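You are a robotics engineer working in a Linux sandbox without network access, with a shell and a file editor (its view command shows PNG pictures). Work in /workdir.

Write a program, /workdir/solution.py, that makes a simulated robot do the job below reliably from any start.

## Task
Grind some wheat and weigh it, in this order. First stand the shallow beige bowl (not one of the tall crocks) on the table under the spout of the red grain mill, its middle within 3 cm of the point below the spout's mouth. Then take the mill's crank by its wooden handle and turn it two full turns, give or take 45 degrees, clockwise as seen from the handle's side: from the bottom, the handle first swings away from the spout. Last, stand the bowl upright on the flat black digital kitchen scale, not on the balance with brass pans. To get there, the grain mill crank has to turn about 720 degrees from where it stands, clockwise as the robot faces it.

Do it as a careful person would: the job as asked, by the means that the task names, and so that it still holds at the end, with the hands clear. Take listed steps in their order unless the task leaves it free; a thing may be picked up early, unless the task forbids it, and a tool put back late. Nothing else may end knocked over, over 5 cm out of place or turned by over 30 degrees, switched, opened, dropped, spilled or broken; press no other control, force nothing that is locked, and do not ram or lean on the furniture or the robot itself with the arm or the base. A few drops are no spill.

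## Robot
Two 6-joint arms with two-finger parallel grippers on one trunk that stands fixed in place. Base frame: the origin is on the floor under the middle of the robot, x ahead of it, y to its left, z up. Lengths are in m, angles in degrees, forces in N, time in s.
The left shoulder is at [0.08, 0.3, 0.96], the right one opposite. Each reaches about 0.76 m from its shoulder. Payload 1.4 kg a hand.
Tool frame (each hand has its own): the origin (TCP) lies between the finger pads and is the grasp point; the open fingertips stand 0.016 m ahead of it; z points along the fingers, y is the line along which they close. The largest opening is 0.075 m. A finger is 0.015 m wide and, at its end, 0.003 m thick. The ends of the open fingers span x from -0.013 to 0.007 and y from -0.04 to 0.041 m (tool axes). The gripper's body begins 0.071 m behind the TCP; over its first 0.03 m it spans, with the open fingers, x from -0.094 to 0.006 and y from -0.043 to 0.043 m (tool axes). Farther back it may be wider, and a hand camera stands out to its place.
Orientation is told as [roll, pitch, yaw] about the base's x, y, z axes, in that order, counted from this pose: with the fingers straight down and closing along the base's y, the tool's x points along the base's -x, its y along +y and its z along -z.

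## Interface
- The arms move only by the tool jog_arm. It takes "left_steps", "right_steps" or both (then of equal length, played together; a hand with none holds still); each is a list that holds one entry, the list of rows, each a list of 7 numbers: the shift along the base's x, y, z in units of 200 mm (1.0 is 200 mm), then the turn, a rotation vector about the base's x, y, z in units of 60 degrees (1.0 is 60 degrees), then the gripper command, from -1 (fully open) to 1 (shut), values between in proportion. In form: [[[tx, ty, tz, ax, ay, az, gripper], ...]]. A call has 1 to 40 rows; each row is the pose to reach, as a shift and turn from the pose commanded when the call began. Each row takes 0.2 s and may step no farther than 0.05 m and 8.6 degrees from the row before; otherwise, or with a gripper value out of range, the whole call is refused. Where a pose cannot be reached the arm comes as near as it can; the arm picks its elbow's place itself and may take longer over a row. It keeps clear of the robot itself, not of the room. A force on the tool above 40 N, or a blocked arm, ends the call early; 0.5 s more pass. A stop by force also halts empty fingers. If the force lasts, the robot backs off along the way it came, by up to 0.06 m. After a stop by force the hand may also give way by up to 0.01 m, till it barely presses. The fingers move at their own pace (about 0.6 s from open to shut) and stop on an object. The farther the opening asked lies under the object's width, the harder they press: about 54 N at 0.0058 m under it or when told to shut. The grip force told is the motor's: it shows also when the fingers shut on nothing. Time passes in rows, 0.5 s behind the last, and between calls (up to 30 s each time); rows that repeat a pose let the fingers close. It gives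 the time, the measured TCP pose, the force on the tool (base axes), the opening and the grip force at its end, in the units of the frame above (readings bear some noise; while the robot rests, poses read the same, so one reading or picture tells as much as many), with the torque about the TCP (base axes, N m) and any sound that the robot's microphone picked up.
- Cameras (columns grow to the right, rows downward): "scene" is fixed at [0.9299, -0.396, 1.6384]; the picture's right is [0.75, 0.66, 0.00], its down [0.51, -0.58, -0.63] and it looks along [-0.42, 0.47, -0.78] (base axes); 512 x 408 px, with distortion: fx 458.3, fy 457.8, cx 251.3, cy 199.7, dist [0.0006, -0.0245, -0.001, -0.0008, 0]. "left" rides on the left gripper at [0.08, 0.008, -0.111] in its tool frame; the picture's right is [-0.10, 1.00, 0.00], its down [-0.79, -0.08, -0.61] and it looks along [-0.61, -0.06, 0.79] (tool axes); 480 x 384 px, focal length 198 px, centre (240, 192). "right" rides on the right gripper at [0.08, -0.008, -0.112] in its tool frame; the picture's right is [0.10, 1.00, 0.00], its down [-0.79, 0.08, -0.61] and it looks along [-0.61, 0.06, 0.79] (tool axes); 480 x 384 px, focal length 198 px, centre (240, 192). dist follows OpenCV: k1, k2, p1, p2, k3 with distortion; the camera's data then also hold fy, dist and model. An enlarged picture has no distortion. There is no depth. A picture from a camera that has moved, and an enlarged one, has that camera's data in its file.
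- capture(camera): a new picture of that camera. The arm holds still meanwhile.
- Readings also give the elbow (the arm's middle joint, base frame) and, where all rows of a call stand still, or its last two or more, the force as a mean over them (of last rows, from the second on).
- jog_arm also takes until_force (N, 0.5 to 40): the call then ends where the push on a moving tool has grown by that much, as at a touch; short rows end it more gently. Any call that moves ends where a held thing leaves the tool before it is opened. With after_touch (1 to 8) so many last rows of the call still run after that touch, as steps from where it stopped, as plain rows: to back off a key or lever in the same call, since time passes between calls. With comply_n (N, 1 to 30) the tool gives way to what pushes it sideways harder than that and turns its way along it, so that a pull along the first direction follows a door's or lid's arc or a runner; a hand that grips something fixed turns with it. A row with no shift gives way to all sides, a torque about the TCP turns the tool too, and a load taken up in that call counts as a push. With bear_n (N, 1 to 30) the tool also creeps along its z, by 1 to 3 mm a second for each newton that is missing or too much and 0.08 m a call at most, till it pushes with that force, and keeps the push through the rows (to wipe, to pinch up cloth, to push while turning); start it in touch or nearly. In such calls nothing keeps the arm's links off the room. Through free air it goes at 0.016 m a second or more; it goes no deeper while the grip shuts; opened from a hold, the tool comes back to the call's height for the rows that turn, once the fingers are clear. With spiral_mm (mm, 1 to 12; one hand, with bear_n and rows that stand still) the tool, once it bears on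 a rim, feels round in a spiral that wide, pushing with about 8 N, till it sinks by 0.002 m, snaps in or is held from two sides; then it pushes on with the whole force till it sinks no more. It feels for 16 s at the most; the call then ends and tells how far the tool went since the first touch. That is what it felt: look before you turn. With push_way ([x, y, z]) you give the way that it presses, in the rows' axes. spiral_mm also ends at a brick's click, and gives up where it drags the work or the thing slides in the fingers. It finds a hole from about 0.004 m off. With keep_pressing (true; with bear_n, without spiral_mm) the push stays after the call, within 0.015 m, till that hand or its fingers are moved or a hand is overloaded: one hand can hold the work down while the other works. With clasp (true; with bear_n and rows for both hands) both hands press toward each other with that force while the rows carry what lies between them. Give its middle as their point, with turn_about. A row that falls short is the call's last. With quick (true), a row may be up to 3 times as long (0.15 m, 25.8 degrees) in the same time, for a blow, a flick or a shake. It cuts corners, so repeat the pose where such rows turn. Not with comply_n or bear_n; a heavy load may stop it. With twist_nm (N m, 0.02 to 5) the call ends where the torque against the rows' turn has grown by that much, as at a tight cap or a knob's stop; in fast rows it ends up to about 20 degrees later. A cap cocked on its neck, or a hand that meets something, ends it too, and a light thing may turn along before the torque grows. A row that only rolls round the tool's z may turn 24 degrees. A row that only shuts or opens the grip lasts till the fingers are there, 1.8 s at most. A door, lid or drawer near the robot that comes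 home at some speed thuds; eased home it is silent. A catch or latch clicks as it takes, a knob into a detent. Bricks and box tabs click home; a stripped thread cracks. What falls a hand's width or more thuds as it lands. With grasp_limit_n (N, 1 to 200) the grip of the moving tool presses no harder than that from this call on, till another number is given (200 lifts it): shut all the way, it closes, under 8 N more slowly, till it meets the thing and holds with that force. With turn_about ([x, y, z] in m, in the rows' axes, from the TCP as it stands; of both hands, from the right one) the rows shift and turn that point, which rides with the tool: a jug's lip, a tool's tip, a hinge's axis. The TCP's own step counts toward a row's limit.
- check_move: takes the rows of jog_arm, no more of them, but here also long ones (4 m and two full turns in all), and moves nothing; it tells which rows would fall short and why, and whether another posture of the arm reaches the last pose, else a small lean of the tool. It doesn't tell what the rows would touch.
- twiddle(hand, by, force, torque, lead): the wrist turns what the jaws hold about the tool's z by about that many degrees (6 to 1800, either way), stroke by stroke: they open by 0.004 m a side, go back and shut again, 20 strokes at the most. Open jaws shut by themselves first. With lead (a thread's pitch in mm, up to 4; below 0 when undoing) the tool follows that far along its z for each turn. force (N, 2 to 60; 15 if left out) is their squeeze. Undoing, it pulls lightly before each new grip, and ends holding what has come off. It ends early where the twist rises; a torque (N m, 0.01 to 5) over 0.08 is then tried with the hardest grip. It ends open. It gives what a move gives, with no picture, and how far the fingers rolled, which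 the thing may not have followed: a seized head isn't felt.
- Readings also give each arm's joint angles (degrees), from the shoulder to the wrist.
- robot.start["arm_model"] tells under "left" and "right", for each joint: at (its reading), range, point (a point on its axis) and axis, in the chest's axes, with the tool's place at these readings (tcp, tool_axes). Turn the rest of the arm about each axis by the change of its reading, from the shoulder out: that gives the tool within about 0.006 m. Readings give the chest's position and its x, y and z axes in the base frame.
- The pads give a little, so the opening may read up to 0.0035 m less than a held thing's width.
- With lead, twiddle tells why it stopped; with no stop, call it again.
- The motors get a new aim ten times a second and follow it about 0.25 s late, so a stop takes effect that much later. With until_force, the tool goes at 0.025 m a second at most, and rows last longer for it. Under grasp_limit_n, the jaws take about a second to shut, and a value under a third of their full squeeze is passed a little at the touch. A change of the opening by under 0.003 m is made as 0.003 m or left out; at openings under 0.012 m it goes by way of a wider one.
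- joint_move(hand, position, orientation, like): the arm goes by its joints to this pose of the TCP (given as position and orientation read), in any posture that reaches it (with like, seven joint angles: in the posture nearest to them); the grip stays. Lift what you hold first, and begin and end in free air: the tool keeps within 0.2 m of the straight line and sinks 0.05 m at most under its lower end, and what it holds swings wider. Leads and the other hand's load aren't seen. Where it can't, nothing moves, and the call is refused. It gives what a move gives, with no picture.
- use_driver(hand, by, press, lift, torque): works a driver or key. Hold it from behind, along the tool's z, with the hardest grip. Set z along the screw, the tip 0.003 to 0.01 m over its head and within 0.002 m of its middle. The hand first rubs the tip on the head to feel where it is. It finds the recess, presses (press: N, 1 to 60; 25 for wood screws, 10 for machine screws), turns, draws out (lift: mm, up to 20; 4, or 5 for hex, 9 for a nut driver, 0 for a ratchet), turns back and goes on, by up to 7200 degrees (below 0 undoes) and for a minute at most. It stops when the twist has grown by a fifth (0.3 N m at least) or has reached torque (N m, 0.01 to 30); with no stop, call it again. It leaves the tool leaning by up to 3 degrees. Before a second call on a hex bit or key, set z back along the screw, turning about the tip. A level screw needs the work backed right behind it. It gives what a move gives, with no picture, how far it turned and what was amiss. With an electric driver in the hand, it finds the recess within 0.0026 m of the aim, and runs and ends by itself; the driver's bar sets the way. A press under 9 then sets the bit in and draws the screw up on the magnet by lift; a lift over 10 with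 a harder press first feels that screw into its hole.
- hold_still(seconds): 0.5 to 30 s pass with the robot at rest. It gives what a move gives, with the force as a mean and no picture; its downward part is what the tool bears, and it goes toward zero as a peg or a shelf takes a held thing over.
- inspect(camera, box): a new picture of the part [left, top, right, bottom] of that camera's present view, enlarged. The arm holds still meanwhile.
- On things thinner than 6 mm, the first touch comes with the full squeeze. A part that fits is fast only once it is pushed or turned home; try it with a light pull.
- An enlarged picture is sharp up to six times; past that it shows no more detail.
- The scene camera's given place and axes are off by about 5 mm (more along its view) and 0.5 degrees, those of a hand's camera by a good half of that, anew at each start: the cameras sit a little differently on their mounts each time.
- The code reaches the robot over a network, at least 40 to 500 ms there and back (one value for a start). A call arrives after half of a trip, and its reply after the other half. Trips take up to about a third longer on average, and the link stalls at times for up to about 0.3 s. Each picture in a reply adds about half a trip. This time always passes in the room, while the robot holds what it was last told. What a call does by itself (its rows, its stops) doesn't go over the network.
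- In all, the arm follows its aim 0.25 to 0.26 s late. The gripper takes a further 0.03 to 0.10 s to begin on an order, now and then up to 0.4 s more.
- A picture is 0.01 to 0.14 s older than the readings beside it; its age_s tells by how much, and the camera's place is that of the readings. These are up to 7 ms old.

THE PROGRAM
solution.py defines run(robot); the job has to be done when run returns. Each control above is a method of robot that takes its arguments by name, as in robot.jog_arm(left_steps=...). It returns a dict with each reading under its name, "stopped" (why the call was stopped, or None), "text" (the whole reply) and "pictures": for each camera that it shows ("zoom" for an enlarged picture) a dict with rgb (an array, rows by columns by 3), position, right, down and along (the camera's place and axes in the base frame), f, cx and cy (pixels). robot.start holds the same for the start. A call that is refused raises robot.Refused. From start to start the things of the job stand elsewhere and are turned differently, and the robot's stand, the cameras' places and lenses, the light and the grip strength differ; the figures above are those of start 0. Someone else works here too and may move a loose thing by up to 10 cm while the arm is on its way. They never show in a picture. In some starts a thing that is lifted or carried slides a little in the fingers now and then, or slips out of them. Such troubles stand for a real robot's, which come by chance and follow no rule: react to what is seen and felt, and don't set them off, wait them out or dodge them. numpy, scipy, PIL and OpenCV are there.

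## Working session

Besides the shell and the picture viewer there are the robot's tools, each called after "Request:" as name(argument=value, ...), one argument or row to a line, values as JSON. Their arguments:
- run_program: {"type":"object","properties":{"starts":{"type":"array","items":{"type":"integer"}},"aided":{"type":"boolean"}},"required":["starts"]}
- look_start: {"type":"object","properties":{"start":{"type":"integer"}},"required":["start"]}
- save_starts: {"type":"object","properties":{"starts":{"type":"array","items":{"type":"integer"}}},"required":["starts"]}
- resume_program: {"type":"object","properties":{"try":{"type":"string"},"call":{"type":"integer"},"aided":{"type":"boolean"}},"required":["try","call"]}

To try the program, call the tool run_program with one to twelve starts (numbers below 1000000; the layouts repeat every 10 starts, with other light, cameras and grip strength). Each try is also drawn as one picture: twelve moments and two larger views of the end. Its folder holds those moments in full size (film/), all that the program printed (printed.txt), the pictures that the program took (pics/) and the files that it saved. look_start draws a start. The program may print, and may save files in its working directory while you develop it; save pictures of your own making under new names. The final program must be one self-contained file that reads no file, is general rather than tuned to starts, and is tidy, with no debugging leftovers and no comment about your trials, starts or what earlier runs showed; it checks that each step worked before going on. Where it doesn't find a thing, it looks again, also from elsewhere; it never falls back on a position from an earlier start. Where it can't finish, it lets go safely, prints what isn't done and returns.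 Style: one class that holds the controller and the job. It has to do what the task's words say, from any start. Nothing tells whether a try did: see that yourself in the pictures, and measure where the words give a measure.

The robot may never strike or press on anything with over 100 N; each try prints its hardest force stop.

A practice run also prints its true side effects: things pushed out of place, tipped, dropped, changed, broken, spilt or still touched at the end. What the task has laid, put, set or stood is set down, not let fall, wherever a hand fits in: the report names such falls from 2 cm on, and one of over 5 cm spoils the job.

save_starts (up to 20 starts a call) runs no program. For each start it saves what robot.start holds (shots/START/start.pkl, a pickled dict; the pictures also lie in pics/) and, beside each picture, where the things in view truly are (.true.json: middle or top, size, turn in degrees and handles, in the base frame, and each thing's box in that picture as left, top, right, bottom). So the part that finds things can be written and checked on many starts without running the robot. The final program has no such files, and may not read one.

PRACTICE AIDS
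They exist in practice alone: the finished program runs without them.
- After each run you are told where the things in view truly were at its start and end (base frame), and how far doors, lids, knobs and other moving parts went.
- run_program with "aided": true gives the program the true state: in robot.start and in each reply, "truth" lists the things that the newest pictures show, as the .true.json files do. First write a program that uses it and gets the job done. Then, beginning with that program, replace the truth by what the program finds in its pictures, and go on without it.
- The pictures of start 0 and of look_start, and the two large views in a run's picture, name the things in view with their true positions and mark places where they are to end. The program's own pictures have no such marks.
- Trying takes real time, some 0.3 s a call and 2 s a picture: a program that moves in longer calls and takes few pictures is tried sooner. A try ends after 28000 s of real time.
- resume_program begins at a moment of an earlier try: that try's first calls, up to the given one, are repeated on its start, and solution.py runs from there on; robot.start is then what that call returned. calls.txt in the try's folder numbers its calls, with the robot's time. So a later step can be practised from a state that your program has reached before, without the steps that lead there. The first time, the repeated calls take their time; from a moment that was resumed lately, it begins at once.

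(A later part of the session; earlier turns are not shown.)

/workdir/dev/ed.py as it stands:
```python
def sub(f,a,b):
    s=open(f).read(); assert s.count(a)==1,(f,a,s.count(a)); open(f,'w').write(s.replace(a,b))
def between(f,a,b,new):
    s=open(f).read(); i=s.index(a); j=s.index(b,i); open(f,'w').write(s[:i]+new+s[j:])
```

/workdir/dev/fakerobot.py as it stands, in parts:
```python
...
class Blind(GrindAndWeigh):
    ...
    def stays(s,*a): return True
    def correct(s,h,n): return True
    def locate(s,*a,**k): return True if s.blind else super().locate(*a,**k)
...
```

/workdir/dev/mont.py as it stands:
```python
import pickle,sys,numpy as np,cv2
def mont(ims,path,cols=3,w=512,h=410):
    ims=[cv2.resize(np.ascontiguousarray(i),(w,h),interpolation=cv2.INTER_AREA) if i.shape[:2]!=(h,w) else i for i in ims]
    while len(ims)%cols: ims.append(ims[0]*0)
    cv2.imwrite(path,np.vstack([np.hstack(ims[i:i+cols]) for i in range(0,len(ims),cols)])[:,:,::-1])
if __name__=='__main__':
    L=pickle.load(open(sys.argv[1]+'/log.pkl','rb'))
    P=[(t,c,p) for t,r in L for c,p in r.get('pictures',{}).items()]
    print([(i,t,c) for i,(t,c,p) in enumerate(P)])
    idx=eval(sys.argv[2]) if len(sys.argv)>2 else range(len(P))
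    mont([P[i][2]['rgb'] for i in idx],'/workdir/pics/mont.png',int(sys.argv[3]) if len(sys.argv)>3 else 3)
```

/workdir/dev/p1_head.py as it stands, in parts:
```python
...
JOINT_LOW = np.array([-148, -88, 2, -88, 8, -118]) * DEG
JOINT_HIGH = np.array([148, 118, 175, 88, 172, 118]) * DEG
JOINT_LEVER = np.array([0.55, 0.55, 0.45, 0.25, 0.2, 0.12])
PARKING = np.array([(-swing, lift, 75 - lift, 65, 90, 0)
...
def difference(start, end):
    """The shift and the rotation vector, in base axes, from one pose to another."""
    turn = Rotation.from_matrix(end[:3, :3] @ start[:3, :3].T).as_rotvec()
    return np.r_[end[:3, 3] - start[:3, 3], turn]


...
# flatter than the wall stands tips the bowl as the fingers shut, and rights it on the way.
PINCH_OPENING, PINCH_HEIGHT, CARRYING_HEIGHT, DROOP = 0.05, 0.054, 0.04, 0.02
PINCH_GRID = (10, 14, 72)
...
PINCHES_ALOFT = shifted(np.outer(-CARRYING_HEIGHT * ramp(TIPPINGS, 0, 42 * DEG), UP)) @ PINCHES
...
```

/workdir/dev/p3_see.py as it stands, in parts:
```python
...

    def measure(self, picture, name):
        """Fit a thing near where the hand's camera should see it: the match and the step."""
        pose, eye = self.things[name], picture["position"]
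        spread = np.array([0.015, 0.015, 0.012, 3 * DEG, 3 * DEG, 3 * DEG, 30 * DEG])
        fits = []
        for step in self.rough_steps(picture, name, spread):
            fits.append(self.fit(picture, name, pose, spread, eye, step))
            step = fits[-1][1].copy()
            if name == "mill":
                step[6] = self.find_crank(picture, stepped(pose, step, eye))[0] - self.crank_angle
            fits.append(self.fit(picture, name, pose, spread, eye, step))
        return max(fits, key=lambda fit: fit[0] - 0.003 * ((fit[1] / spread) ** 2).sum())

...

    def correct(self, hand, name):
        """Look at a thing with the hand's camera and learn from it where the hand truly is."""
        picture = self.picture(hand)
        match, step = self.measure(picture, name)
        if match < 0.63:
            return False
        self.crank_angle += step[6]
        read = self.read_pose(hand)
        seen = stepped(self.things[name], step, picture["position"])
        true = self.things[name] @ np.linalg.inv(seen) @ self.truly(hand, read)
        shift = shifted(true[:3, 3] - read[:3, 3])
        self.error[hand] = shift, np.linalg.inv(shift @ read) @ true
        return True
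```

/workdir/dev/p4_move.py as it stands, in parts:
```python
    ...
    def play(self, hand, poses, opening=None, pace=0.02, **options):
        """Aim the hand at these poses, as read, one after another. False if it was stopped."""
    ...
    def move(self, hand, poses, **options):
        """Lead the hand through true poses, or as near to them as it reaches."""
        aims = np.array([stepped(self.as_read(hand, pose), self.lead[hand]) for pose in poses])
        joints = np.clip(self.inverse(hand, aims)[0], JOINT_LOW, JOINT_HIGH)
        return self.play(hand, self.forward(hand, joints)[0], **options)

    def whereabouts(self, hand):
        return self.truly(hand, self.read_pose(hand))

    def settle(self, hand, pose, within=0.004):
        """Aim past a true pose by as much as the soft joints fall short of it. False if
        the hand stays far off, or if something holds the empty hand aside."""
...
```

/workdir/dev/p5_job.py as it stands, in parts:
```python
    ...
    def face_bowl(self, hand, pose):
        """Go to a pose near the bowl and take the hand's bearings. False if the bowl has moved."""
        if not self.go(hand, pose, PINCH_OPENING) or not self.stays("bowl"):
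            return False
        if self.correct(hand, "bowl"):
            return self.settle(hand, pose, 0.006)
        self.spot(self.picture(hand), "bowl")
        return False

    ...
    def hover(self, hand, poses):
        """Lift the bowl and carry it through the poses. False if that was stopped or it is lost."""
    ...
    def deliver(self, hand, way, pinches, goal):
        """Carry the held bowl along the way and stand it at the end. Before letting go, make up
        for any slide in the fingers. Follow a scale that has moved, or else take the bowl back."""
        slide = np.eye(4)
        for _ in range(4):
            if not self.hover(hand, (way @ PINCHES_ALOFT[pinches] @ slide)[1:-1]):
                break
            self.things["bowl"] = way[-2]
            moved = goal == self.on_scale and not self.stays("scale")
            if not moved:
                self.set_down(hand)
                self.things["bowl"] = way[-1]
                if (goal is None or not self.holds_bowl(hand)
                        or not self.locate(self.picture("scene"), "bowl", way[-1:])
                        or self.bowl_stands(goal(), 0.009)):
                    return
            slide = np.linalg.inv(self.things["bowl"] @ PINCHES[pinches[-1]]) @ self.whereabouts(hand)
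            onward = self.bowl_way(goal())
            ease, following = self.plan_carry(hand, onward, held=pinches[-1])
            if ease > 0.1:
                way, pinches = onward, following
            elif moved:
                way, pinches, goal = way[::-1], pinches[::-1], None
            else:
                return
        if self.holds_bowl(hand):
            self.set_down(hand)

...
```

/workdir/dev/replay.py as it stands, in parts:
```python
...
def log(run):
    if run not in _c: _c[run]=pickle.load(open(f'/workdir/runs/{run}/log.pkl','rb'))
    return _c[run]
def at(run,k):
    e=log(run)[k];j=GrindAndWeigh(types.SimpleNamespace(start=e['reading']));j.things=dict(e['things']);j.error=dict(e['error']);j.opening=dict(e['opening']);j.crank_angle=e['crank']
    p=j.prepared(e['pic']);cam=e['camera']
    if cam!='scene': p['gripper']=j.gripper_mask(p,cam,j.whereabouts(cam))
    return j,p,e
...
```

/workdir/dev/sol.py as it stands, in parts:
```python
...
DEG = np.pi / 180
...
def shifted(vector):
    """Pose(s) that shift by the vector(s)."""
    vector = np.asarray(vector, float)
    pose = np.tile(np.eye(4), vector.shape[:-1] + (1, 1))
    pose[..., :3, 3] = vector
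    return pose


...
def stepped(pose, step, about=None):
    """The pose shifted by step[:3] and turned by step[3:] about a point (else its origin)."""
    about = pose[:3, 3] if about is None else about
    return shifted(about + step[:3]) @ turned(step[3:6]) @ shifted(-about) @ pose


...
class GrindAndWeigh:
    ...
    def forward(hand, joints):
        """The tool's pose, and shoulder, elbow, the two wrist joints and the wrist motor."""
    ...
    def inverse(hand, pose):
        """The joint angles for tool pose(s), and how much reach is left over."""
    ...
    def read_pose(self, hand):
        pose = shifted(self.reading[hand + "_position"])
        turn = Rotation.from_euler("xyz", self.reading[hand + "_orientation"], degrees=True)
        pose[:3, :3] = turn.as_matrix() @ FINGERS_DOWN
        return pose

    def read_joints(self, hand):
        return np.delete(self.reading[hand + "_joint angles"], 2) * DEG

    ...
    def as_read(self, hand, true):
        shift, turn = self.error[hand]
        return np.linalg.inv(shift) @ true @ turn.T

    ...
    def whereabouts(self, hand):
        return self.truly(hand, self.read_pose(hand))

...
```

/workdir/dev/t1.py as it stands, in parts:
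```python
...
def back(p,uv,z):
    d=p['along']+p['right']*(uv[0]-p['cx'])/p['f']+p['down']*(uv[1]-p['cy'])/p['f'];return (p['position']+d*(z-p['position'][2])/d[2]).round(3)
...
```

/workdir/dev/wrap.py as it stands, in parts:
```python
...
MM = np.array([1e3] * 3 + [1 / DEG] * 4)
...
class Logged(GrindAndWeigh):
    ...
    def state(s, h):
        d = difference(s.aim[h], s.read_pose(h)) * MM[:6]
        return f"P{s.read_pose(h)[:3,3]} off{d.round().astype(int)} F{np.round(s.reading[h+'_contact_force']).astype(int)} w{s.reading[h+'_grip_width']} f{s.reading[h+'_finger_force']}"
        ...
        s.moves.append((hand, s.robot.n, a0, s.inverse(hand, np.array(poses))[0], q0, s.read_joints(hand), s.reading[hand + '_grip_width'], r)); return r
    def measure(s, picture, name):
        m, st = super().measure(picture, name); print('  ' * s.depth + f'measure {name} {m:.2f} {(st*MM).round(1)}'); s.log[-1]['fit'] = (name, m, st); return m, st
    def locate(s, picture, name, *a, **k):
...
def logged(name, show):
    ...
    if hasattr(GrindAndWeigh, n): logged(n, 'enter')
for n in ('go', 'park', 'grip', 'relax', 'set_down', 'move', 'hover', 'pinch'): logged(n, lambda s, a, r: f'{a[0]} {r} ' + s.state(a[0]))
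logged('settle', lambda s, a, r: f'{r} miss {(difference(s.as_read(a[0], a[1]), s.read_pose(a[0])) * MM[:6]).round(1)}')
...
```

```bash
cd /workdir; sed -n 1,110p runs/014_start49/log.txt | cut -c1-170; cat dev/replay.py
```

```text
[pic 0 call 1 scene] bowl [0.823, -0.273, 0.871] tilt 0 crank -0.0
locate mill any [0.716 0.068 1.04 ] tilt 0 match 0.92
[pic 1 call 2 scene] bowl [0.823, -0.273, 0.871] tilt 0 crank -0.0
locate bowl any [ 0.819 -0.273  0.84 ] tilt 0 match 0.96
locate scale any [ 0.498 -0.318  0.84 ] tilt 0 match 0.97
> bring_bowl 0.013
  [pic 2 call 3 scene] bowl [0.823, -0.273, 0.871] tilt 0 crank -0.0
  locate bowl near [ 0.819 -0.273  0.84 ] tilt 0 match 0.94
  locate scale near [ 0.498 -0.318  0.84 ] tilt 0 match 0.97
  plan_carry left ease -0.80 tip [21. 21. 21. 21.] style 13 places 190..205 (call 3, t 0.0)
  plan_carry right ease 0.51 tip [21. 21. 14.  7.] style 12 places 225..240 (call 3, t 0.0)
  > carry_bowl right
      park left None P[0.082 0.531 1.099] off[2 2 1 0 0 0] F[0 1 1] w0.0751 f0.1 (call 6, t 19.5)
      grip right None P[ 0.398 -0.301  0.885] off[0 0 0 0 0 0] F[-2  1 -1] w0.05 f0.1 (call 7, t 20.8)
    go right True P[ 0.71  -0.319  0.95 ] off[ 1 -1  8  0 -1  0] F[-7  0  1] w0.05 f0.1 (call 9, t 29.2)
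    [pic 3 call 10 scene] bowl [0.823, -0.273, 0.871] tilt 0 crank -0.0
    locate bowl near [ 0.819 -0.273  0.84 ] tilt 0 match 0.97
      [pic 4 call 11 right] bowl [0.823, -0.273, 0.871] tilt 0 crank -0.0
      measure bowl 0.93 [ 4.6  0.6  2.9 -0.8 -2.1  0.2  0. ]
    correct True shift [-4.8 -0.9 -7.7] turn [1.6 1.5 0. ] crank 0.0 (call 11, t 29.2)
    settle True miss [-3.7 -1.9  0.3  1.1  1.2 -0.1] (call 11, t 29.2)
      move right True P[ 0.746 -0.319  0.928] off[ 0 -1  7  1 -1  0] F[-15   0  -1] w0.05 f0.1 (call 12, t 32.6)
        move right True P[ 0.746 -0.319  0.924] off[ 0 -1 10  1 -1  0] F[ 3 -1  1] w0.05 f0.0 (call 13, t 33.7)
        move right True P[ 0.747 -0.319  0.919] off[ 1 -1  8  0 -1  0] F[-12  -1   1] w0.05 f0.1 (call 14, t 34.8)
      settle True miss [ 0.6 -0.4 -1.  -0.2 -0.1  0.1] (call 14, t 34.8)
        [pic 5 call 15 right] bowl [0.823, -0.273, 0.871] tilt 0 crank -0.0
        measure bowl 0.77 [ 5.9 -1.9 12.4  2.4  4.1 -0.1  0. ]
      correct True shift [-10.3   1.2  -9.5] turn [-1.3 -2.1 -0.6] crank 0.0 (call 15, t 34.8)
      move right True P[ 0.78  -0.319  0.9  ] off[ 3  2 12  0 -2  0] F[-14   0  -1] w0.05 f0.0 (call 16, t 37.4)
        move right True P[ 0.776 -0.32   0.891] off[1 4 5 0 0 0] F[-13   1   0] w0.05 f0.1 (call 17, t 38.5)
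        move right True P[ 0.778 -0.322  0.89 ] off[ 1  3 -2  0  0  0] F[11  1 -2] w0.05 f0.0 (call 18, t 39.8)
        move right True P[ 0.776 -0.323  0.885] off[  0   2 -12   0   1   0] F[ 9  1 -1] w0.05 f0.1 (call 19, t 40.9)
      settle False miss [ -1.7  -1.  -12.4   0.2   1.4  -0.3] (call 19, t 40.9)
    pinch right False P[ 0.776 -0.323  0.885] off[  0   2 -12   0   1   0] F[ 9  1 -1] w0.05 f0.1 (call 19, t 40.9)
    grip right None P[ 0.776 -0.323  0.885] off[  0   2 -13   0   1   0] F[ 7  0 -2] w0.05 f0.1 (call 20, t 42.0)
    move right True P[ 0.716 -0.322  0.931] off[ -2   1 -10   0   1   0] F[9 0 0] w0.05 f0.1 (call 21, t 44.5)
  park right None P[ 0.081 -0.532  1.099] off[ 1 -3  1  0  0  0] F[ 3 -2  1] w0.05 f0.1 (call 25, t 64.8)
  [pic 6 call 26 scene] bowl [0.823, -0.273, 0.871] tilt 0 crank -0.0
  locate bowl near [ 0.819 -0.273  0.84 ] tilt 0 match 0.96
  locate scale near [ 0.499 -0.319  0.84 ] tilt 0 match 0.98
  plan_carry left ease -0.75 tip [28. 28. 28. 28.] style 13 places 185..205 (call 26, t 64.8)
  plan_carry right ease 0.42 tip [28. 28. 21. 14.] style 5 places 150..155 (call 26, t 64.8)
  > carry_bowl right
    go right True P[ 0.706 -0.259  0.953] off[-1 -3  7  0 -1  0] F[-6  0  1] w0.05 f0.1 (call 30, t 86.2)
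    [pic 7 call 31 scene] bowl [0.823, -0.273, 0.871] tilt 0 crank -0.0
    locate bowl near [ 0.819 -0.273  0.84 ] tilt 0 match 0.96
      [pic 8 call 32 right] bowl [0.823, -0.273, 0.871] tilt 0 crank -0.0
      measure bowl 0.93 [-4.6  7.1 -3.6  0.  -3.1  1.4  0. ]
    correct True shift [-3.  -7.6 -9.7] turn [-2.9  0.1  1.5] crank 0.0 (call 32, t 86.2)
      move right True P[ 0.692 -0.243  0.928] off[ -1  -4 -12   0   2  -1] F[ 8  0 -1] w0.05 f0.1 (call 33, t 89.0)
      move right True P[ 0.696 -0.244  0.942] off[ -3  -1 -13   0   1   0] F[ 0  0 -2] w0.05 f0.0 (call 34, t 90.1)
      move right True P[ 0.7   -0.245  0.951] off[-2  1 -7  0  0  0] F[-4  0 -2] w0.05 f0.1 (call 35, t 91.2)
    settle True miss [ 0.8  2.8  5.1 -0.1 -0.8  0.4] (call 35, t 91.2)
      move right True P[ 0.734 -0.241  0.939] off[-1 -3  7  0 -1  0] F[-11  -2   0] w0.05 f0.0 (call 36, t 93.1)
        move right True P[ 0.733 -0.24   0.921] off[-1 -3  5  0 -1  0] F[-6 -1  0] w0.05 f0.1 (call 37, t 94.2)
      settle True miss [ 0.6  0.   2.2  0.2 -0.1  0. ] (call 37, t 94.2)
        [pic 9 call 38 right] bowl [0.823, -0.273, 0.871] tilt 0 crank -0.0
        measure bowl 0.82 [15.7 15.8 -4.5  0.1 -1.   0.8  0. ]
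      correct True shift [-17.2 -24.   -6.2] turn [-3.2  1.1  2.2] crank 0.0 (call 38, t 94.2)
      move right True P[ 0.777 -0.217  0.899] off[ 2 -3  9  0 -1  0] F[-17  -2   2] w0.05 f0.1 (call 39, t 97.2)
        move right True P[ 0.775 -0.216  0.89 ] off[ 1 -2  4  0  0  0] F[9 0 0] w0.05 f0.1 (call 40, t 98.3)
      settle True miss [ 0.3  0.9 -3.8 -0.2  0.4 -0.1] (call 40, t 98.3)
      grip right None P[ 0.772 -0.214  0.884] off[-1  0 -2  0  1  0] F[1 0 1] w0.0076 f58.2 (call 41, t 100.0)
    pinch right True P[ 0.772 -0.214  0.884] off[-1  0 -2  0  1  0] F[1 0 1] w0.0076 f58.2 (call 41, t 100.0)
      move right True P[ 0.765 -0.215  0.888] off[ -8  -1 -39   0   5   0] F[-1 -1 -4] w0.0076 f57.9 (call 42, t 101.9)
        move right True P[ 0.766 -0.215  0.889] off[-14   1 -54   1   8   0] F[18  1 -6] w0.0076 f57.9 (call 43, t 103.2)
        move right True P[ 0.77  -0.215  0.897] off[-17   2 -60   1   9  -1] F[-4  0 -5] w0.0076 f58.1 (call 44, t 104.3)
        move right True P[ 0.778 -0.217  0.92 ] off[-13   2 -45   1   8  -1] F[-7  0 -4] w0.0076 f58.3 (call 45, t 105.4)
      settle False miss [ 3.8  0.1 13.1  0.1 -0.9  0. ] (call 45, t 105.4)
      move right True P[ 0.738 -0.152  0.919] off[-12  -3 -53  -1   8   0] F[10  1 -3] w0.0076 f58.1 (call 46, t 108.7)
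        move right True P[ 0.734 -0.149  0.916] off[-12  -4 -53   0   8   0] F[11  2 -4] w0.0076 f57.8 (call 47, t 109.8)
      settle True miss [ 0.1 -2.   1.3 -0.  -0.2 -0.2] (call 47, t 109.8)
      move right True P[ 0.687 -0.072  0.97 ] off[-12   2 -19  -1   5   0] F[-3 -1 -3] w0.0074 f58.4 (call 48, t 113.8)
        move right True P[ 0.687 -0.078  0.937] off[-13   0 -25  -1   5   0] F[ 1  0 -1] w0.0074 f58.1 (call 49, t 115.1)
      settle True miss [-0.1 -0.7  1.4 -0.3 -0.3 -0.2] (call 49, t 115.1)
    hover right True P[ 0.687 -0.078  0.937] off[-13   0 -25  -1   5   0] F[ 1  0 -1] w0.0074 f58.1 (call 49, t 115.1)
      relax right None P[ 0.685 -0.078  0.9  ] off[0 0 0 0 0 0] F[0 0 0] w0.0074 f58.2 (call 51, t 119.7)
    set_down right None P[ 0.685 -0.078  0.9  ] off[0 0 0 0 0 0] F[0 0 0] w0.0074 f58.2 (call 51, t 119.7)
    [pic 10 call 52 scene] bowl [0.736, -0.119, 0.875] tilt 6 crank -0.0
    locate bowl near [ 0.735 -0.117  0.84 ] tilt 0 match 0.72
    plan_carry right ease 0.59 tip [0. 0. 0. 0.] style 5 places 155..155 (call 52, t 119.7)
      move right True P[ 0.672 -0.079  0.94 ] off[-13  -2 -21  -1   4   0] F[-11  -3  -5] w0.0074 f58.2 (call 53, t 122.5)
        move right True P[ 0.681 -0.079  0.936] off[-14  -3 -25  -1   6  -1] F[-17  -4  -4] w0.0074 f57.7 (call 54, t 123.8)
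        move right True P[ 0.684 -0.076  0.924] off[-13  -1 -40  -1   7  -1] F[18  4 -2] w0.0074 f58.0 (call 55, t 125.1)
        move right True P[ 0.686 -0.078  0.932] off[-12  -1 -45  -1   8  -1] F[-7 -2 -5] w0.0074 f57.5 (call 56, t 126.2)
      settle True miss [ 1.2 -0.5 -8.4 -0.1  1.  -0.2] (call 56, t 126.2)
      move right True P[ 0.688 -0.073  0.931] off[-14  -2 -46  -1   7   0] F[ 9  2 -5] w0.0074 f57.6 (call 57, t 129.3)
        move right True P[ 0.688 -0.073  0.937] off[-14  -4 -48  -2   8   0] F[11  3 -4] w0.0074 f57.7 (call 58, t 130.4)
        move right True P[ 0.689 -0.072  0.941] off[-13  -4 -47  -2   7   0] F[-11  -4  -6] w0.0074 f58.4 (call 59, t 131.6)
      settle True miss [ 0.7 -0.2  0.3 -0.1 -0.1 -0.1] (call 59, t 131.6)
      move right True P[ 0.687 -0.086  0.96 ] off[-12  -1 -28   0   6  -1] F[-7 -1 -4] w0.0074 f57.9 (call 60, t 134.9)
        move right True P[ 0.685 -0.089  0.952] off[-12  -1 -21   0   5  -1] F[6 2 1] w0.0074 f58.5 (call 61, t 136.0)
        move right True P[ 0.682 -0.09   0.938] off[-14  -2 -25  -1   6  -1] F[-4  0 -2] w0.0074 f57.8 (call 62, t 137.1)
      settle True miss [-2.2 -0.9 -2.1 -0.3  0.4  0.4] (call 62, t 137.1)
    hover right True P[ 0.682 -0.09   0.938] off[-14  -2 -25  -1   6  -1] F[-4  0 -2] w0.0074 f57.8 (call 62, t 137.1)
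      relax right None P[ 0.682 -0.089  0.901] off[0 1 0 0 0 0] F[7 2 1] w0.0074 f57.8 (call 64, t 141.7)
    set_down right None P[ 0.682 -0.089  0.901] off[0 1 0 0 0 0] F[7 2 1] w0.0074 f57.8 (call 64, t 141.7)
    [pic 11 call 65 scene] bowl [0.732, -0.13, 0.875] tilt 6 crank -0.0
    locate bowl near NO
    grip right None P[ 0.681 -0.089  0.9  ] off[0 1 0 0 0 0] F[6 2 1] w0.0502 f0.2 (call 66, t 144.1)
    move right True P[ 0.649 -0.117  0.961] off[ 1  4 -5  0  0  0] F[11  2  1] w0.0502 f0.1 (call 67, t 146.6)
  park right None P[ 0.082 -0.531  1.101] off[ 2 -2  3  0  0  1] F[ 1 -1  1] w0.0502 f0.0 (call 71, t 167.7)
  [pic 12 call 72 scene] bowl [0.73, -0.132, 0.871] tilt 0 crank -0.0
  locate bowl near [ 0.725 -0.133  0.84 ] tilt 0 match 0.95
  locate scale near [ 0.499 -0.319  0.84 ] tilt 0 match 0.98
> grind
  plan_stroke left to 40 (call 72, t 167.7)
  go left True P[0.633 0.153 0.93 ] off[-2  2  1  0  1  1] F[-6  2  0] w0.0751 f0.2 (call 76, t 188.0)
  [pic 13 call 77 scene] bowl [0.73, -0.132, 0.871] tilt 0 crank -0.0
  locate bowl near [ 0.725 -0.133  0.84 ] tilt 0 match 0.94
# rebuild the job's state at a logged picture
import sys,pickle,types,time
from sol import *
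from mont import mont
np.set_printoptions(suppress=True,linewidth=200,precision=3)
MM=np.array([1e3]*3+[1/DEG]*4)
_c={}
def log(run):
    if run not in _c: _c[run]=pickle.load(open(f'/workdir/runs/{run}/log.pkl','rb'))
    return _c[run]
def at(run,k):
    e=log(run)[k];j=GrindAndWeigh(types.SimpleNamespace(start=e['reading']));j.things=dict(e['things']);j.error=dict(e['error']);j.opening=dict(e['opening']);j.crank_angle=e['crank']
    p=j.prepared(e['pic']);cam=e['camera']
    if cam!='scene': p['gripper']=j.gripper_mask(p,cam,j.whereabouts(cam))
    return j,p,e
def draw(j,p,im,name,T,col,S=1,ang=0):
    pts,px,n,m,share=j.outline(p,name,T,ang)
    if len(px)==0: return
    d,st=j.find_edges(p,px,n,2)
    for u,ok in zip(px,(abs(d)<1.3)&(st>0.045)): cv2.circle(im,tuple(((u+0.5)*S-0.5).round().astype(int)),1,col if ok or col!=(0,255,0) else (255,0,255),-1)
def show(run,k,S=2,refit=False,name=None):
    j,p,e=at(run,k);im=cv2.resize(p['rgb'],None,fx=S,fy=S,interpolation=cv2.INTER_CUBIC)
    if 'gripper' in p: im[cv2.resize(cv2.morphologyEx(p['gripper'],cv2.MORPH_GRADIENT,np.ones((2,2))),None,fx=S,fy=S)>.5]=(255,255,0)
    if 'fit' in e or name:
        if refit: name=name or e['fit'][0];m,st=j.measure(p,name);print(run,k,name,round(m,2),(st*MM).round(1))
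        else: name,m,st=e['fit']
        draw(j,p,im,name,j.things[name],(0,128,255),S,j.crank_angle);draw(j,p,im,name,stepped(j.things[name],st,p['position']),(0,255,0),S,j.crank_angle+st[6])
    for n,T in e.get('found',{}).items(): draw(j,p,im,n,T,(0,255,0),S,j.crank_angle)
    cv2.putText(im,f'{run} {k}',(5,25),0,.8,(255,255,255),2);return im
if __name__=='__main__':
    items=[(r,k) for r,ks in zip(sys.argv[1::2],sys.argv[2::2]) for k in eval(ks)]
    import os
    ims=[show(r,k,refit='REFIT' in os.environ) for r,k in items];n=2 if len(ims)<=4 else 3;w=900 if n==2 else 640
    mont(ims,'../pics/mont.png',n,w,w*4//5)
```

```bash
cd /workdir/dev; export OMP_NUM_THREADS=1; python3 replay.py 014_start49 '[4,5,8,9]'
```

```text
(no output)
```

View /workdir/pics/mont.png

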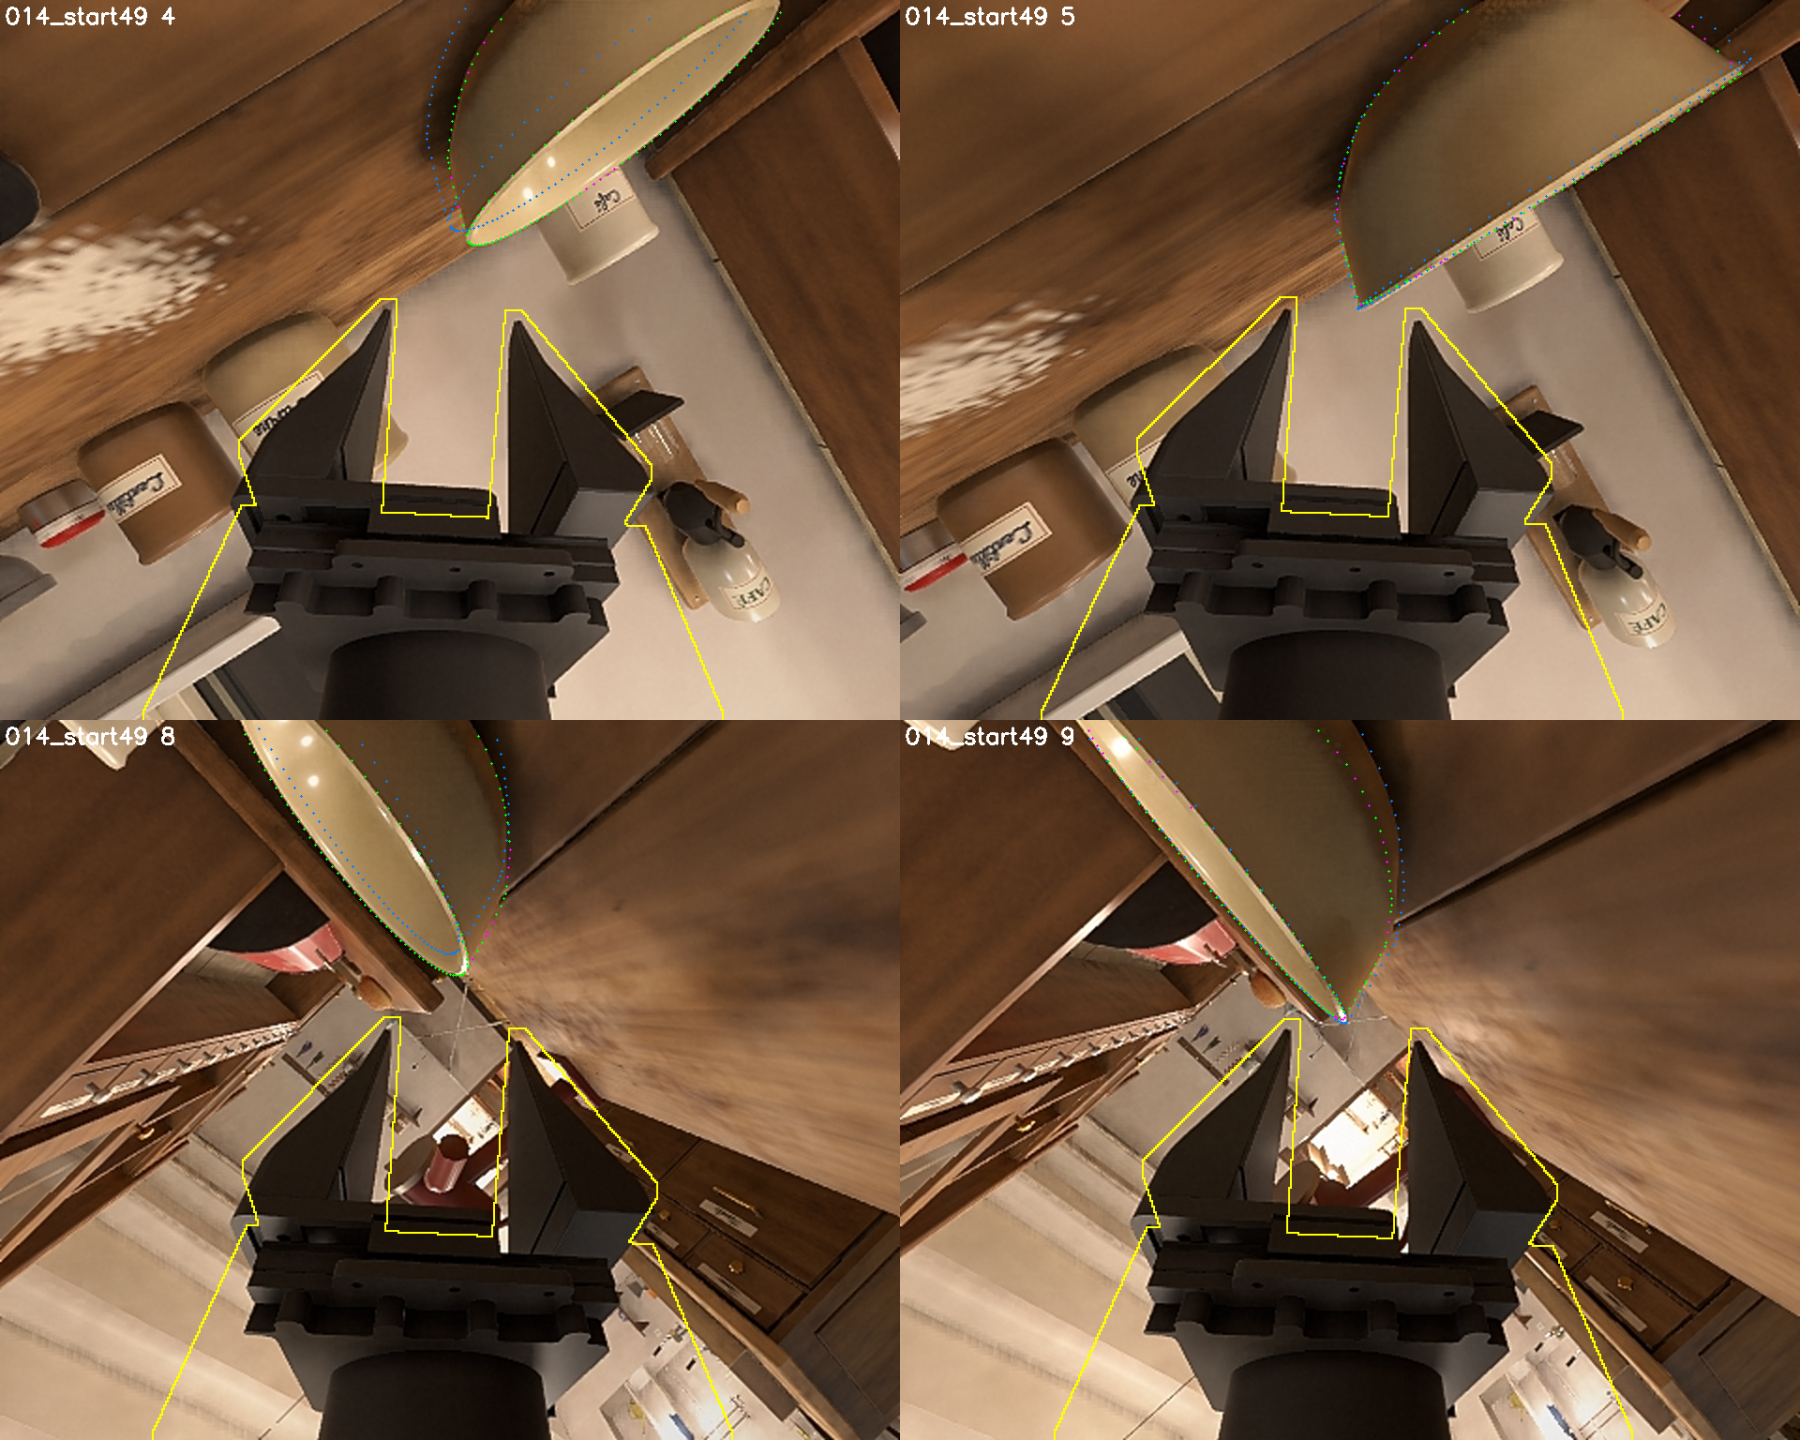

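```bash
cd /workdir/dev; export OMP_NUM_THREADS=1; cat > /tmp/e.py <<'EOF'
import sys; sys.path.insert(0,'/workdir/dev')
from ed import sub
sub('p3_see.py','''    def measure(self, picture, name):''','''    def measure(self, picture, name, doubt):''')
sub('p3_see.py','''spread = np.array([0.015, 0.015, 0.012, 3 * DEG, 3 * DEG, 3 * DEG, 30 * DEG])''','''spread = doubt * np.array([0.015, 0.015, 0.012, 3 * DEG, 3 * DEG, 3 * DEG, 30 * DEG])''')
sub('p3_see.py','''    def correct(self, hand, name):''','''    def correct(self, hand, name, doubt=1.0):''')
sub('p3_see.py','''self.measure(picture, name)''','''self.measure(picture, name, doubt)''')
sub('p5_job.py','''            self.correct(hand, "bowl")
''','''            self.correct(hand, "bowl", doubt=0.25)
''')
sub('wrap.py','''    def measure(s, picture, name):
        m, st = super().measure(picture, name);''','''    def measure(s, picture, name, doubt):
        m, st = super().measure(picture, name, doubt);''')
sub('fakerobot.py','def correct(s,h,n)','def correct(s,h,n,**k)')
sub('replay.py','j.measure(p,name)','j.measure(p,name,float(__import__("os").environ["REFIT"]))')
EOF
python3 /tmp/e.py; ./build.sh; cat > t25.py <<'EOF'
from replay import *
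import glob,re
for f in sorted(glob.glob('/workdir/runs/01[34]*/log.txt')):
    run=f.split('/')[-2]
    for k in re.findall(r'\n        \[pic (\d+) call \d+ (?:left|right)\]',open(f).read()):
        j,p,e=at(run,int(k))
        if e['fit'][0]!='bowl': continue
        print(run,k,'logged',round(e['fit'][1],2),(e['fit'][2]*MM).round(1)[:6])
        for d in (0.4,0.25,0.15):
            m,st=j.measure(p,'bowl',d);tcp=j.whereabouts(e['camera'])[:3,3]
            mv=stepped(shifted(tcp),st,p['position'])[:3,3]-tcp
            print('    ',d,round(m,2),(st*MM).round(1)[:6],'at tcp',(mv*1e3).round(1))
EOF
python3 t25.py
```

```text
013_start24 5 logged 0.93 [-1.5  2.5  0.9  0.1  0.2  0.5]
     0.4 0.95 [-0.2  2.3  2.1  0.3  0.6  0.3] at tcp [0.3 2.8 0.6]
     0.25 0.96 [-0.1  2.2  2.   0.3  0.6  0.3] at tcp [0.4 2.7 0.6]
     0.15 0.96 [0.  2.1 1.7 0.2 0.5 0.3] at tcp [0.5 2.6 0.5]
013_start39 5 logged 0.93 [ 2.5  2.5  0.6  0.  -0.1  0. ]
     0.4 0.93 [ 2.5  2.3  0.6  0.1 -0.1  0.1] at tcp [2.4 2.4 0.8]
     0.25 0.94 [ 2.3  2.1  0.7  0.  -0.1  0.1] at tcp [2.2 2.2 0.8]
     0.15 0.94 [ 2.1  1.8  0.7  0.  -0.1  0. ] at tcp [2.  1.9 0.9]
014_start34 5 logged 0.85 [ 2.8  1.  -0.1  0.1 -0.1  0.3]
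     0.4 0.85 [ 2.3  1.7 -0.1  0.1 -0.1  0.1] at tcp [2.1 2.  0.3]
     0.25 0.84 [ 2.   1.7 -0.   0.1 -0.1  0.1] at tcp [1.9 2.  0.3]
     0.15 0.81 [ 1.6  1.5  0.1  0.1 -0.1  0.1] at tcp [1.5 1.8 0.4]
014_start42 7 logged 0.92 [ 0.7 -0.2  2.4  0.1  0.8  0. ]
     0.4 0.93 [ 1.8 -0.6  2.4  0.1  0.8 -0.1] at tcp [ 1.8 -0.7  0.6]
     0.25 0.91 [ 0.9 -0.2  2.3  0.1  0.8 -0. ] at tcp [ 1.  -0.3  0.6]
     0.15 0.92 [ 1.  -0.3  2.2  0.1  0.7 -0. ] at tcp [ 1.  -0.3  0.6]
014_start49 5 logged 0.77 [ 5.9 -1.9 12.4  2.4  4.1 -0.1]
     0.4 0.69 [ 3.7 -1.7  1.9  1.   0.1 -0.1] at tcp [ 3.5 -2.   0.1]
     0.25 0.72 [ 3.7 -1.7  1.1  0.7 -0.1 -0.1] at tcp [ 3.5 -1.9  0.2]
     0.15 0.78 [-1.3  1.9  1.3  0.5 -0.1  0.2] at tcp [-1.   2.2  0.6]
014_start49 9 logged 0.82 [15.7 15.8 -4.5  0.1 -1.   0.8]
     0.4 0.92 [ 0.9 -1.3  0.4 -0.1 -0.  -0.1] at tcp [ 1.2 -1.5  0.3]
     0.25 0.91 [ 0.9 -1.2  0.4 -0.1 -0.  -0.2] at tcp [ 1.2 -1.3  0.3]
     0.15 0.94 [ 1.  -0.9  0.3 -0.  -0.  -0.2] at tcp [ 1.3 -1.1  0.2]
```

```bash
cd /workdir/dev; export OMP_NUM_THREADS=1; cat > t26.py <<'EOF'
import pickle,glob,numpy as np
np.set_printoptions(suppress=True,linewidth=200,precision=2)
for f in sorted(glob.glob('/workdir/runs/01[24]*/moves.pkl')):
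    M=pickle.load(open(f,'rb'))
    for hand in ('left','right'):
        for load in (0,1):
            R=[m for m in M if m[0]==hand and m[7] and ((0.001<m[6]<0.016) if load else m[6]>0.04)]
            if len(R)<8: continue
            out=[]
            for j in range(6):
                off=np.array([np.degrees(m[3][-1][j]-m[5][j]) for m in R]);
                d=np.array([np.degrees(m[3][-1][j]-(m[3][-2][j] if len(m[3])>1 else m[2][j])) for m in R]);dq=np.array([np.degrees(m[5][j]-m[4][j]) for m in R])
                up=(dq>0.3)&(d>0);dn=(dq<-0.3)&(d<0)
                out.append(' '.join(f'{np.median(off[k]):5.2f}±{np.std(off[k]):.1f}' if k.sum()>1 else '    -    ' for k in (up,dn)))
            print(f.split('/')[-2],hand[0],load,' | '.join(out))
EOF
python3 t26.py
```

```text
012_start21 l 0  0.16±0.1 -0.20±0.1 |  0.50±0.2 -0.35±0.3 |  0.30±0.3 -0.46±0.2 |  0.49±0.3 -0.34±0.4 |  0.36±0.2 -0.37±0.2 |  0.32±0.2 -0.24±0.1
012_start21 l 1  0.04±0.1 -0.45±0.1 | -0.38±0.2 -1.67±0.2 | -0.01±0.4 -1.38±0.3 | -1.84±1.0 -1.34±0.9 |  0.99±0.3  0.47±0.5 | -0.80±0.1 -0.81±0.1
012_start22 l 0  0.34±0.3 -0.12±0.4 |  0.33±0.1 -0.15±0.3 |  0.38±0.2 -0.54±0.2 |  0.40±0.2 -0.41±0.3 |  0.47±0.3 -0.28±0.3 |  0.35±0.3 -0.19±0.2
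012_start22 r 0  0.28±0.1 -0.16±0.2 |  0.67±0.4 -0.46±0.5 |  0.11±0.7 -0.22±1.0 |  0.32±0.3 -0.28±0.4 |  0.32±0.2 -0.19±0.1 |  0.36±0.2 -0.29±0.2
012_start22 r 1  0.36±0.1 -0.15±0.1 |  0.10±0.6 -1.92±0.2 |  0.09±0.3 -1.25±0.2 | -1.29±0.4 -3.62±0.7 |  0.39±0.4 -0.31±0.3 |  1.00±0.3  0.70±0.0
012_start26 l 0  0.22±0.0 -0.15±0.1 |  0.72±0.2 -0.81±0.4 |  0.34±0.1 -0.80±0.2 |  0.66±0.3 -0.43±0.2 |  0.25±0.1 -0.13±0.2 |  0.30±0.1 -0.40±0.2
012_start26 r 0  0.20±0.1 -0.21±0.2 |  0.55±0.3 -0.77±0.5 |  0.43±0.5 -0.09±0.5 |  0.40±0.3 -0.53±0.4 |  0.35±0.1 -0.36±0.1 |  0.35±0.2 -0.20±0.1
012_start26 r 1  0.32±0.1 -0.33±0.0 |  0.47±0.5 -1.75±0.5 | -0.24±0.4 -1.13±0.4 | -2.93±0.7 -2.94±1.3 |  0.82±0.5  0.45±0.1 |  1.47±0.9 -0.41±0.7
012_start27 l 0  0.17±0.1 -0.23±0.1 |  0.57±0.2 -0.72±0.2 |  0.40±0.1 -0.37±0.3 |  0.36±0.2 -0.35±0.3 |  0.26±0.2 -0.15±0.2 |  0.39±0.2     -    
012_start27 r 0  0.18±0.0 -0.23±0.0 |  0.72±0.2 -0.68±0.5 |  0.29±0.3 -0.30±0.2 |  0.26±0.2 -0.25±0.3 |  0.10±0.2 -0.34±0.1 |  0.35±0.1 -0.37±0.1
012_start27 r 1  0.26±0.0 -0.24±0.2 | -0.35±0.4 -1.85±0.4 | -0.26±0.4 -1.09±0.2 | -1.90±1.3 -2.71±0.8 |     -      0.11±0.7 | -0.45±0.3 -1.18±0.3
012_start28 l 0  0.36±1.9 -0.90±2.0 |  1.10±1.1 -0.50±1.6 |  0.40±2.6 -1.14±2.5 |  1.56±2.7  0.05±2.6 | -0.27±3.7 -0.98±1.9 |  0.23±1.8 -0.09±0.6
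012_start29 l 0  0.19±0.0 -0.22±0.1 |  0.71±0.2 -0.66±0.4 |  0.44±0.4 -0.44±0.5 |  0.44±0.4 -0.57±0.2 |  0.34±0.2 -0.39±0.2 |  0.25±0.2 -0.16±0.1
012_start29 r 0  0.22±0.1 -0.27±0.2 |  0.70±0.2 -0.95±0.4 |  0.60±0.3 -0.57±0.5 |  0.69±0.3 -0.68±0.3 |  0.21±0.2 -0.44±0.1 |  0.35±0.3 -0.30±0.1
012_start29 r 1  0.33±0.2     -     | -0.45±0.5 -1.76±0.7 |  0.29±0.6 -0.76±0.3 | -2.66±1.3 -2.48±1.0 | -0.03±0.4 -0.04±0.0 |  1.29±0.9 -1.27±0.7
014_start30 l 0  0.27±0.1 -0.22±0.2 |  0.60±0.2 -0.57±0.4 |  0.46±0.2 -0.51±0.2 |  0.46±0.2 -0.29±0.3 |  0.30±0.2 -0.33±0.1 |  0.21±0.1 -0.28±0.1
014_start30 l 1  0.15±0.0 -0.30±0.0 | -0.79±0.7 -2.66±1.1 |  0.03±1.3 -1.59±1.3 | -2.78±1.0 -4.21±1.4 |  0.55±0.5 -0.07±0.1 | -0.88±0.2 -1.40±0.0
014_start34 l 0  0.18±0.0 -0.21±0.1 |  0.55±0.3 -0.76±0.2 |  0.41±0.3 -0.16±0.5 |  0.26±0.3 -0.53±0.4 |  0.09±0.2 -0.06±0.2 |  0.30±0.3 -0.26±0.1
014_start34 r 0  0.16±0.1 -0.19±0.1 |  0.80±0.2 -0.52±0.3 |  0.19±0.2 -0.39±0.5 |  0.44±0.5 -0.66±0.3 |  0.32±0.2 -0.27±0.1 |  0.22±0.2 -0.09±0.2
014_start34 r 1     -     -0.13±0.1 | -0.20±0.6 -1.39±1.1 | -0.51±1.0 -1.72±0.8 | -2.16±1.1 -3.03±1.5 |  1.60±0.6  0.00±0.7 |  1.21±0.8 -0.73±1.0
014_start38 l 0  0.24±0.1 -0.24±0.1 |  0.53±0.3 -0.78±0.3 |  0.64±0.3 -0.37±0.2 |  0.28±0.2 -0.48±0.4 |  0.33±0.2 -0.39±0.2 |  0.18±0.2 -0.30±0.1
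014_start38 l 1  0.19±0.0     -     | -0.51±0.7 -2.37±0.4 | -0.36±0.7 -1.42±0.5 | -3.07±0.5 -3.96±1.2 |  0.90±0.1  0.32±0.2 | -0.98±0.1     -    
014_start41 l 0  0.13±0.2 -0.19±0.2 |  0.52±0.3 -0.45±0.4 |  0.56±0.4 -0.47±0.4 |  0.59±0.4 -0.55±0.4 |  0.32±0.3 -0.40±0.2 |  0.35±0.3 -0.22±0.3
014_start41 l 1  0.30±0.0 -0.19±0.0 | -0.35±0.6 -2.22±0.3 | -0.55±0.4 -1.24±0.4 | -2.03±0.2 -3.12±0.9 |  1.23±0.6  0.30±0.1 | -0.60±0.1 -1.42±0.0
014_start42 l 0  0.27±0.2 -0.13±0.2 |  0.28±0.2 -0.13±0.2 |  0.44±0.2 -0.41±0.2 |  0.49±0.7 -0.53±0.4 |  0.41±0.3 -0.34±0.2 |  0.37±0.2 -0.28±0.3
014_start42 r 0  0.29±0.1 -0.14±0.2 |  0.74±0.2 -0.56±0.2 |  0.50±0.3 -0.75±0.7 |  0.30±0.4 -0.43±0.3 |  0.34±0.1 -0.00±0.1 |  0.37±0.2 -0.12±0.1
014_start42 r 1  0.31±0.1 -0.13±0.1 | -0.18±0.8 -1.97±0.1 | -0.38±0.4 -1.38±0.7 | -1.95±0.7 -3.14±1.5 |  0.00±0.3 -0.43±0.3 |  1.60±0.4  0.36±0.2
014_start49 l 0  0.18±0.1 -0.13±0.2 |  0.79±0.2 -0.85±0.3 |  0.41±0.2 -0.68±0.3 |  0.38±0.3 -0.54±0.3 |  0.31±0.3 -0.32±0.2 |  0.30±0.2 -0.28±0.1
014_start49 r 0  0.23±0.1 -0.30±0.1 |  0.80±0.2 -0.59±0.3 |  0.61±1.1 -0.60±0.5 |  0.31±0.5 -0.26±0.4 |  0.28±0.2 -0.21±0.2 |  0.20±0.1 -0.32±0.1
014_start49 r 1  0.17±0.1 -0.28±0.2 | -0.05±0.5 -2.13±0.5 | -0.34±0.6 -1.45±0.8 | -2.73±0.7 -4.05±1.6 |  0.32±0.1 -0.22±0.2 | -0.97±0.2 -1.59±0.2
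```

```bash
cd /workdir/dev; export OMP_NUM_THREADS=1; mkdir -p bak2; cp p?_*.py bak2/; cat > /tmp/e.py <<'EOF'
import sys; sys.path.insert(0,'/workdir/dev')
from ed import sub
sub('p1_head.py','''JOINT_LEVER =''','''JOINT_FRICTION = np.array([0.15, 0.55, 0.35, 0.3, 0.2, 0.2]) * DEG
JOINT_LEVER =''')
sub('p1_head.py','0.05, 0.054, 0.04, 0.02','0.05, 0.054, 0.04, 0.025')
sub('p4_move.py','''        """Lead the hand through true poses, or as near to them as it reaches."""
        aims = np.array([stepped(self.as_read(hand, pose), self.lead[hand]) for pose in poses])
        joints = np.clip(self.inverse(hand, aims)[0], JOINT_LOW, JOINT_HIGH)
        return self.play(hand, self.forward(hand, joints)[0], **options)
''','''        """Lead the hand through true poses, or as near to them as it reaches.

        Each joint is aimed ahead on its way by about as much as friction holds it back."""
        poses = self.as_read(hand, np.array(poses))
        steps = np.diff(self.inverse(hand, poses)[0], axis=0, prepend=[self.read_joints(hand)])
        joints = self.inverse(hand, np.array([stepped(pose, self.lead[hand]) for pose in poses]))[0]
        joints += JOINT_FRICTION * np.clip(steps / (0.15 * DEG), -1, 1)
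        aims = self.forward(hand, np.clip(joints, JOINT_LOW, JOINT_HIGH))[0]
        return self.play(hand, aims, **options)
''')
sub('p5_job.py','''            if not self.hover(hand, (way @ PINCHES_ALOFT[pinches] @ slide)[1:-1]):
                break
''','''            poses = way @ PINCHES_ALOFT[pinches] @ slide
            if not self.hover(hand, poses[1:-1]):
                apart = (poses - self.whereabouts(hand))[:, :3, 3]
                self.things["bowl"] = way[np.linalg.norm(apart, axis=1).argmin()]
                break
''')
sub('wrap.py',"for n in ('go', 'park', 'grip', 'relax', 'set_down', 'move', 'hover', 'pinch')","logged('move', lambda s, a, r: f'{a[0]} {r} ' + s.state(a[0]) + f' M{(difference(s.as_read(a[0], a[1][-1]), s.read_pose(a[0])) * MM[:6]).round().astype(int)}')\nfor n in ('go', 'park', 'grip', 'relax', 'set_down', 'hover', 'pinch')")
EOF
python3 /tmp/e.py; ./dev.sh x3.py; cat x3.py; python3 fakerobot.py '[0,4]'
```

```text
_settle = Logged.settle
def settle(s, hand, *a, **k):
    r = _settle(s, hand, *a, **k)
    if s.opening[hand] == 0 and s.holds_bowl(hand): s.peek('held', hand)
    return r
Logged.settle = settle
_grip = Logged.grip
def grip(s, hand, opening):
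    if opening == 0 and s.opening[hand] == PINCH_OPENING: s.peek('before', hand)
    r = _grip(s, hand, opening)
    if opening == 0 and s.holds_bowl(hand): s.peek('shut', hand)
    return r
Logged.grip = grip
def MAIN(job):
    job.look_around(); job.bring_bowl(job.under_spout, 0.013); print('bowl placed')
The wheat is ground and the bowl stands on the scale.
0 l0.93/t0s12 r-0.23/t0s6 l>160(1.00) l>320(1.00) l>400(1.00) l>570(1.00) l>720(1.00) l0.34/t0s13 r-0.23/t0s6 rows 1088 calls 107 8s
The wheat is ground and the bowl stands on the scale.
4 l-0.95/t63s3 r0.05/t63s10 relay l-0.97/t63s4 r0.08/t63s0 l-0.11/t0s13 r0.96/t0s12 l>170(1.00) l>350(0.99) l>540(1.00) l>720(1.00) l-0.15/t0s13 r0.73/t0s4 rows 1314 calls 129 14s
```

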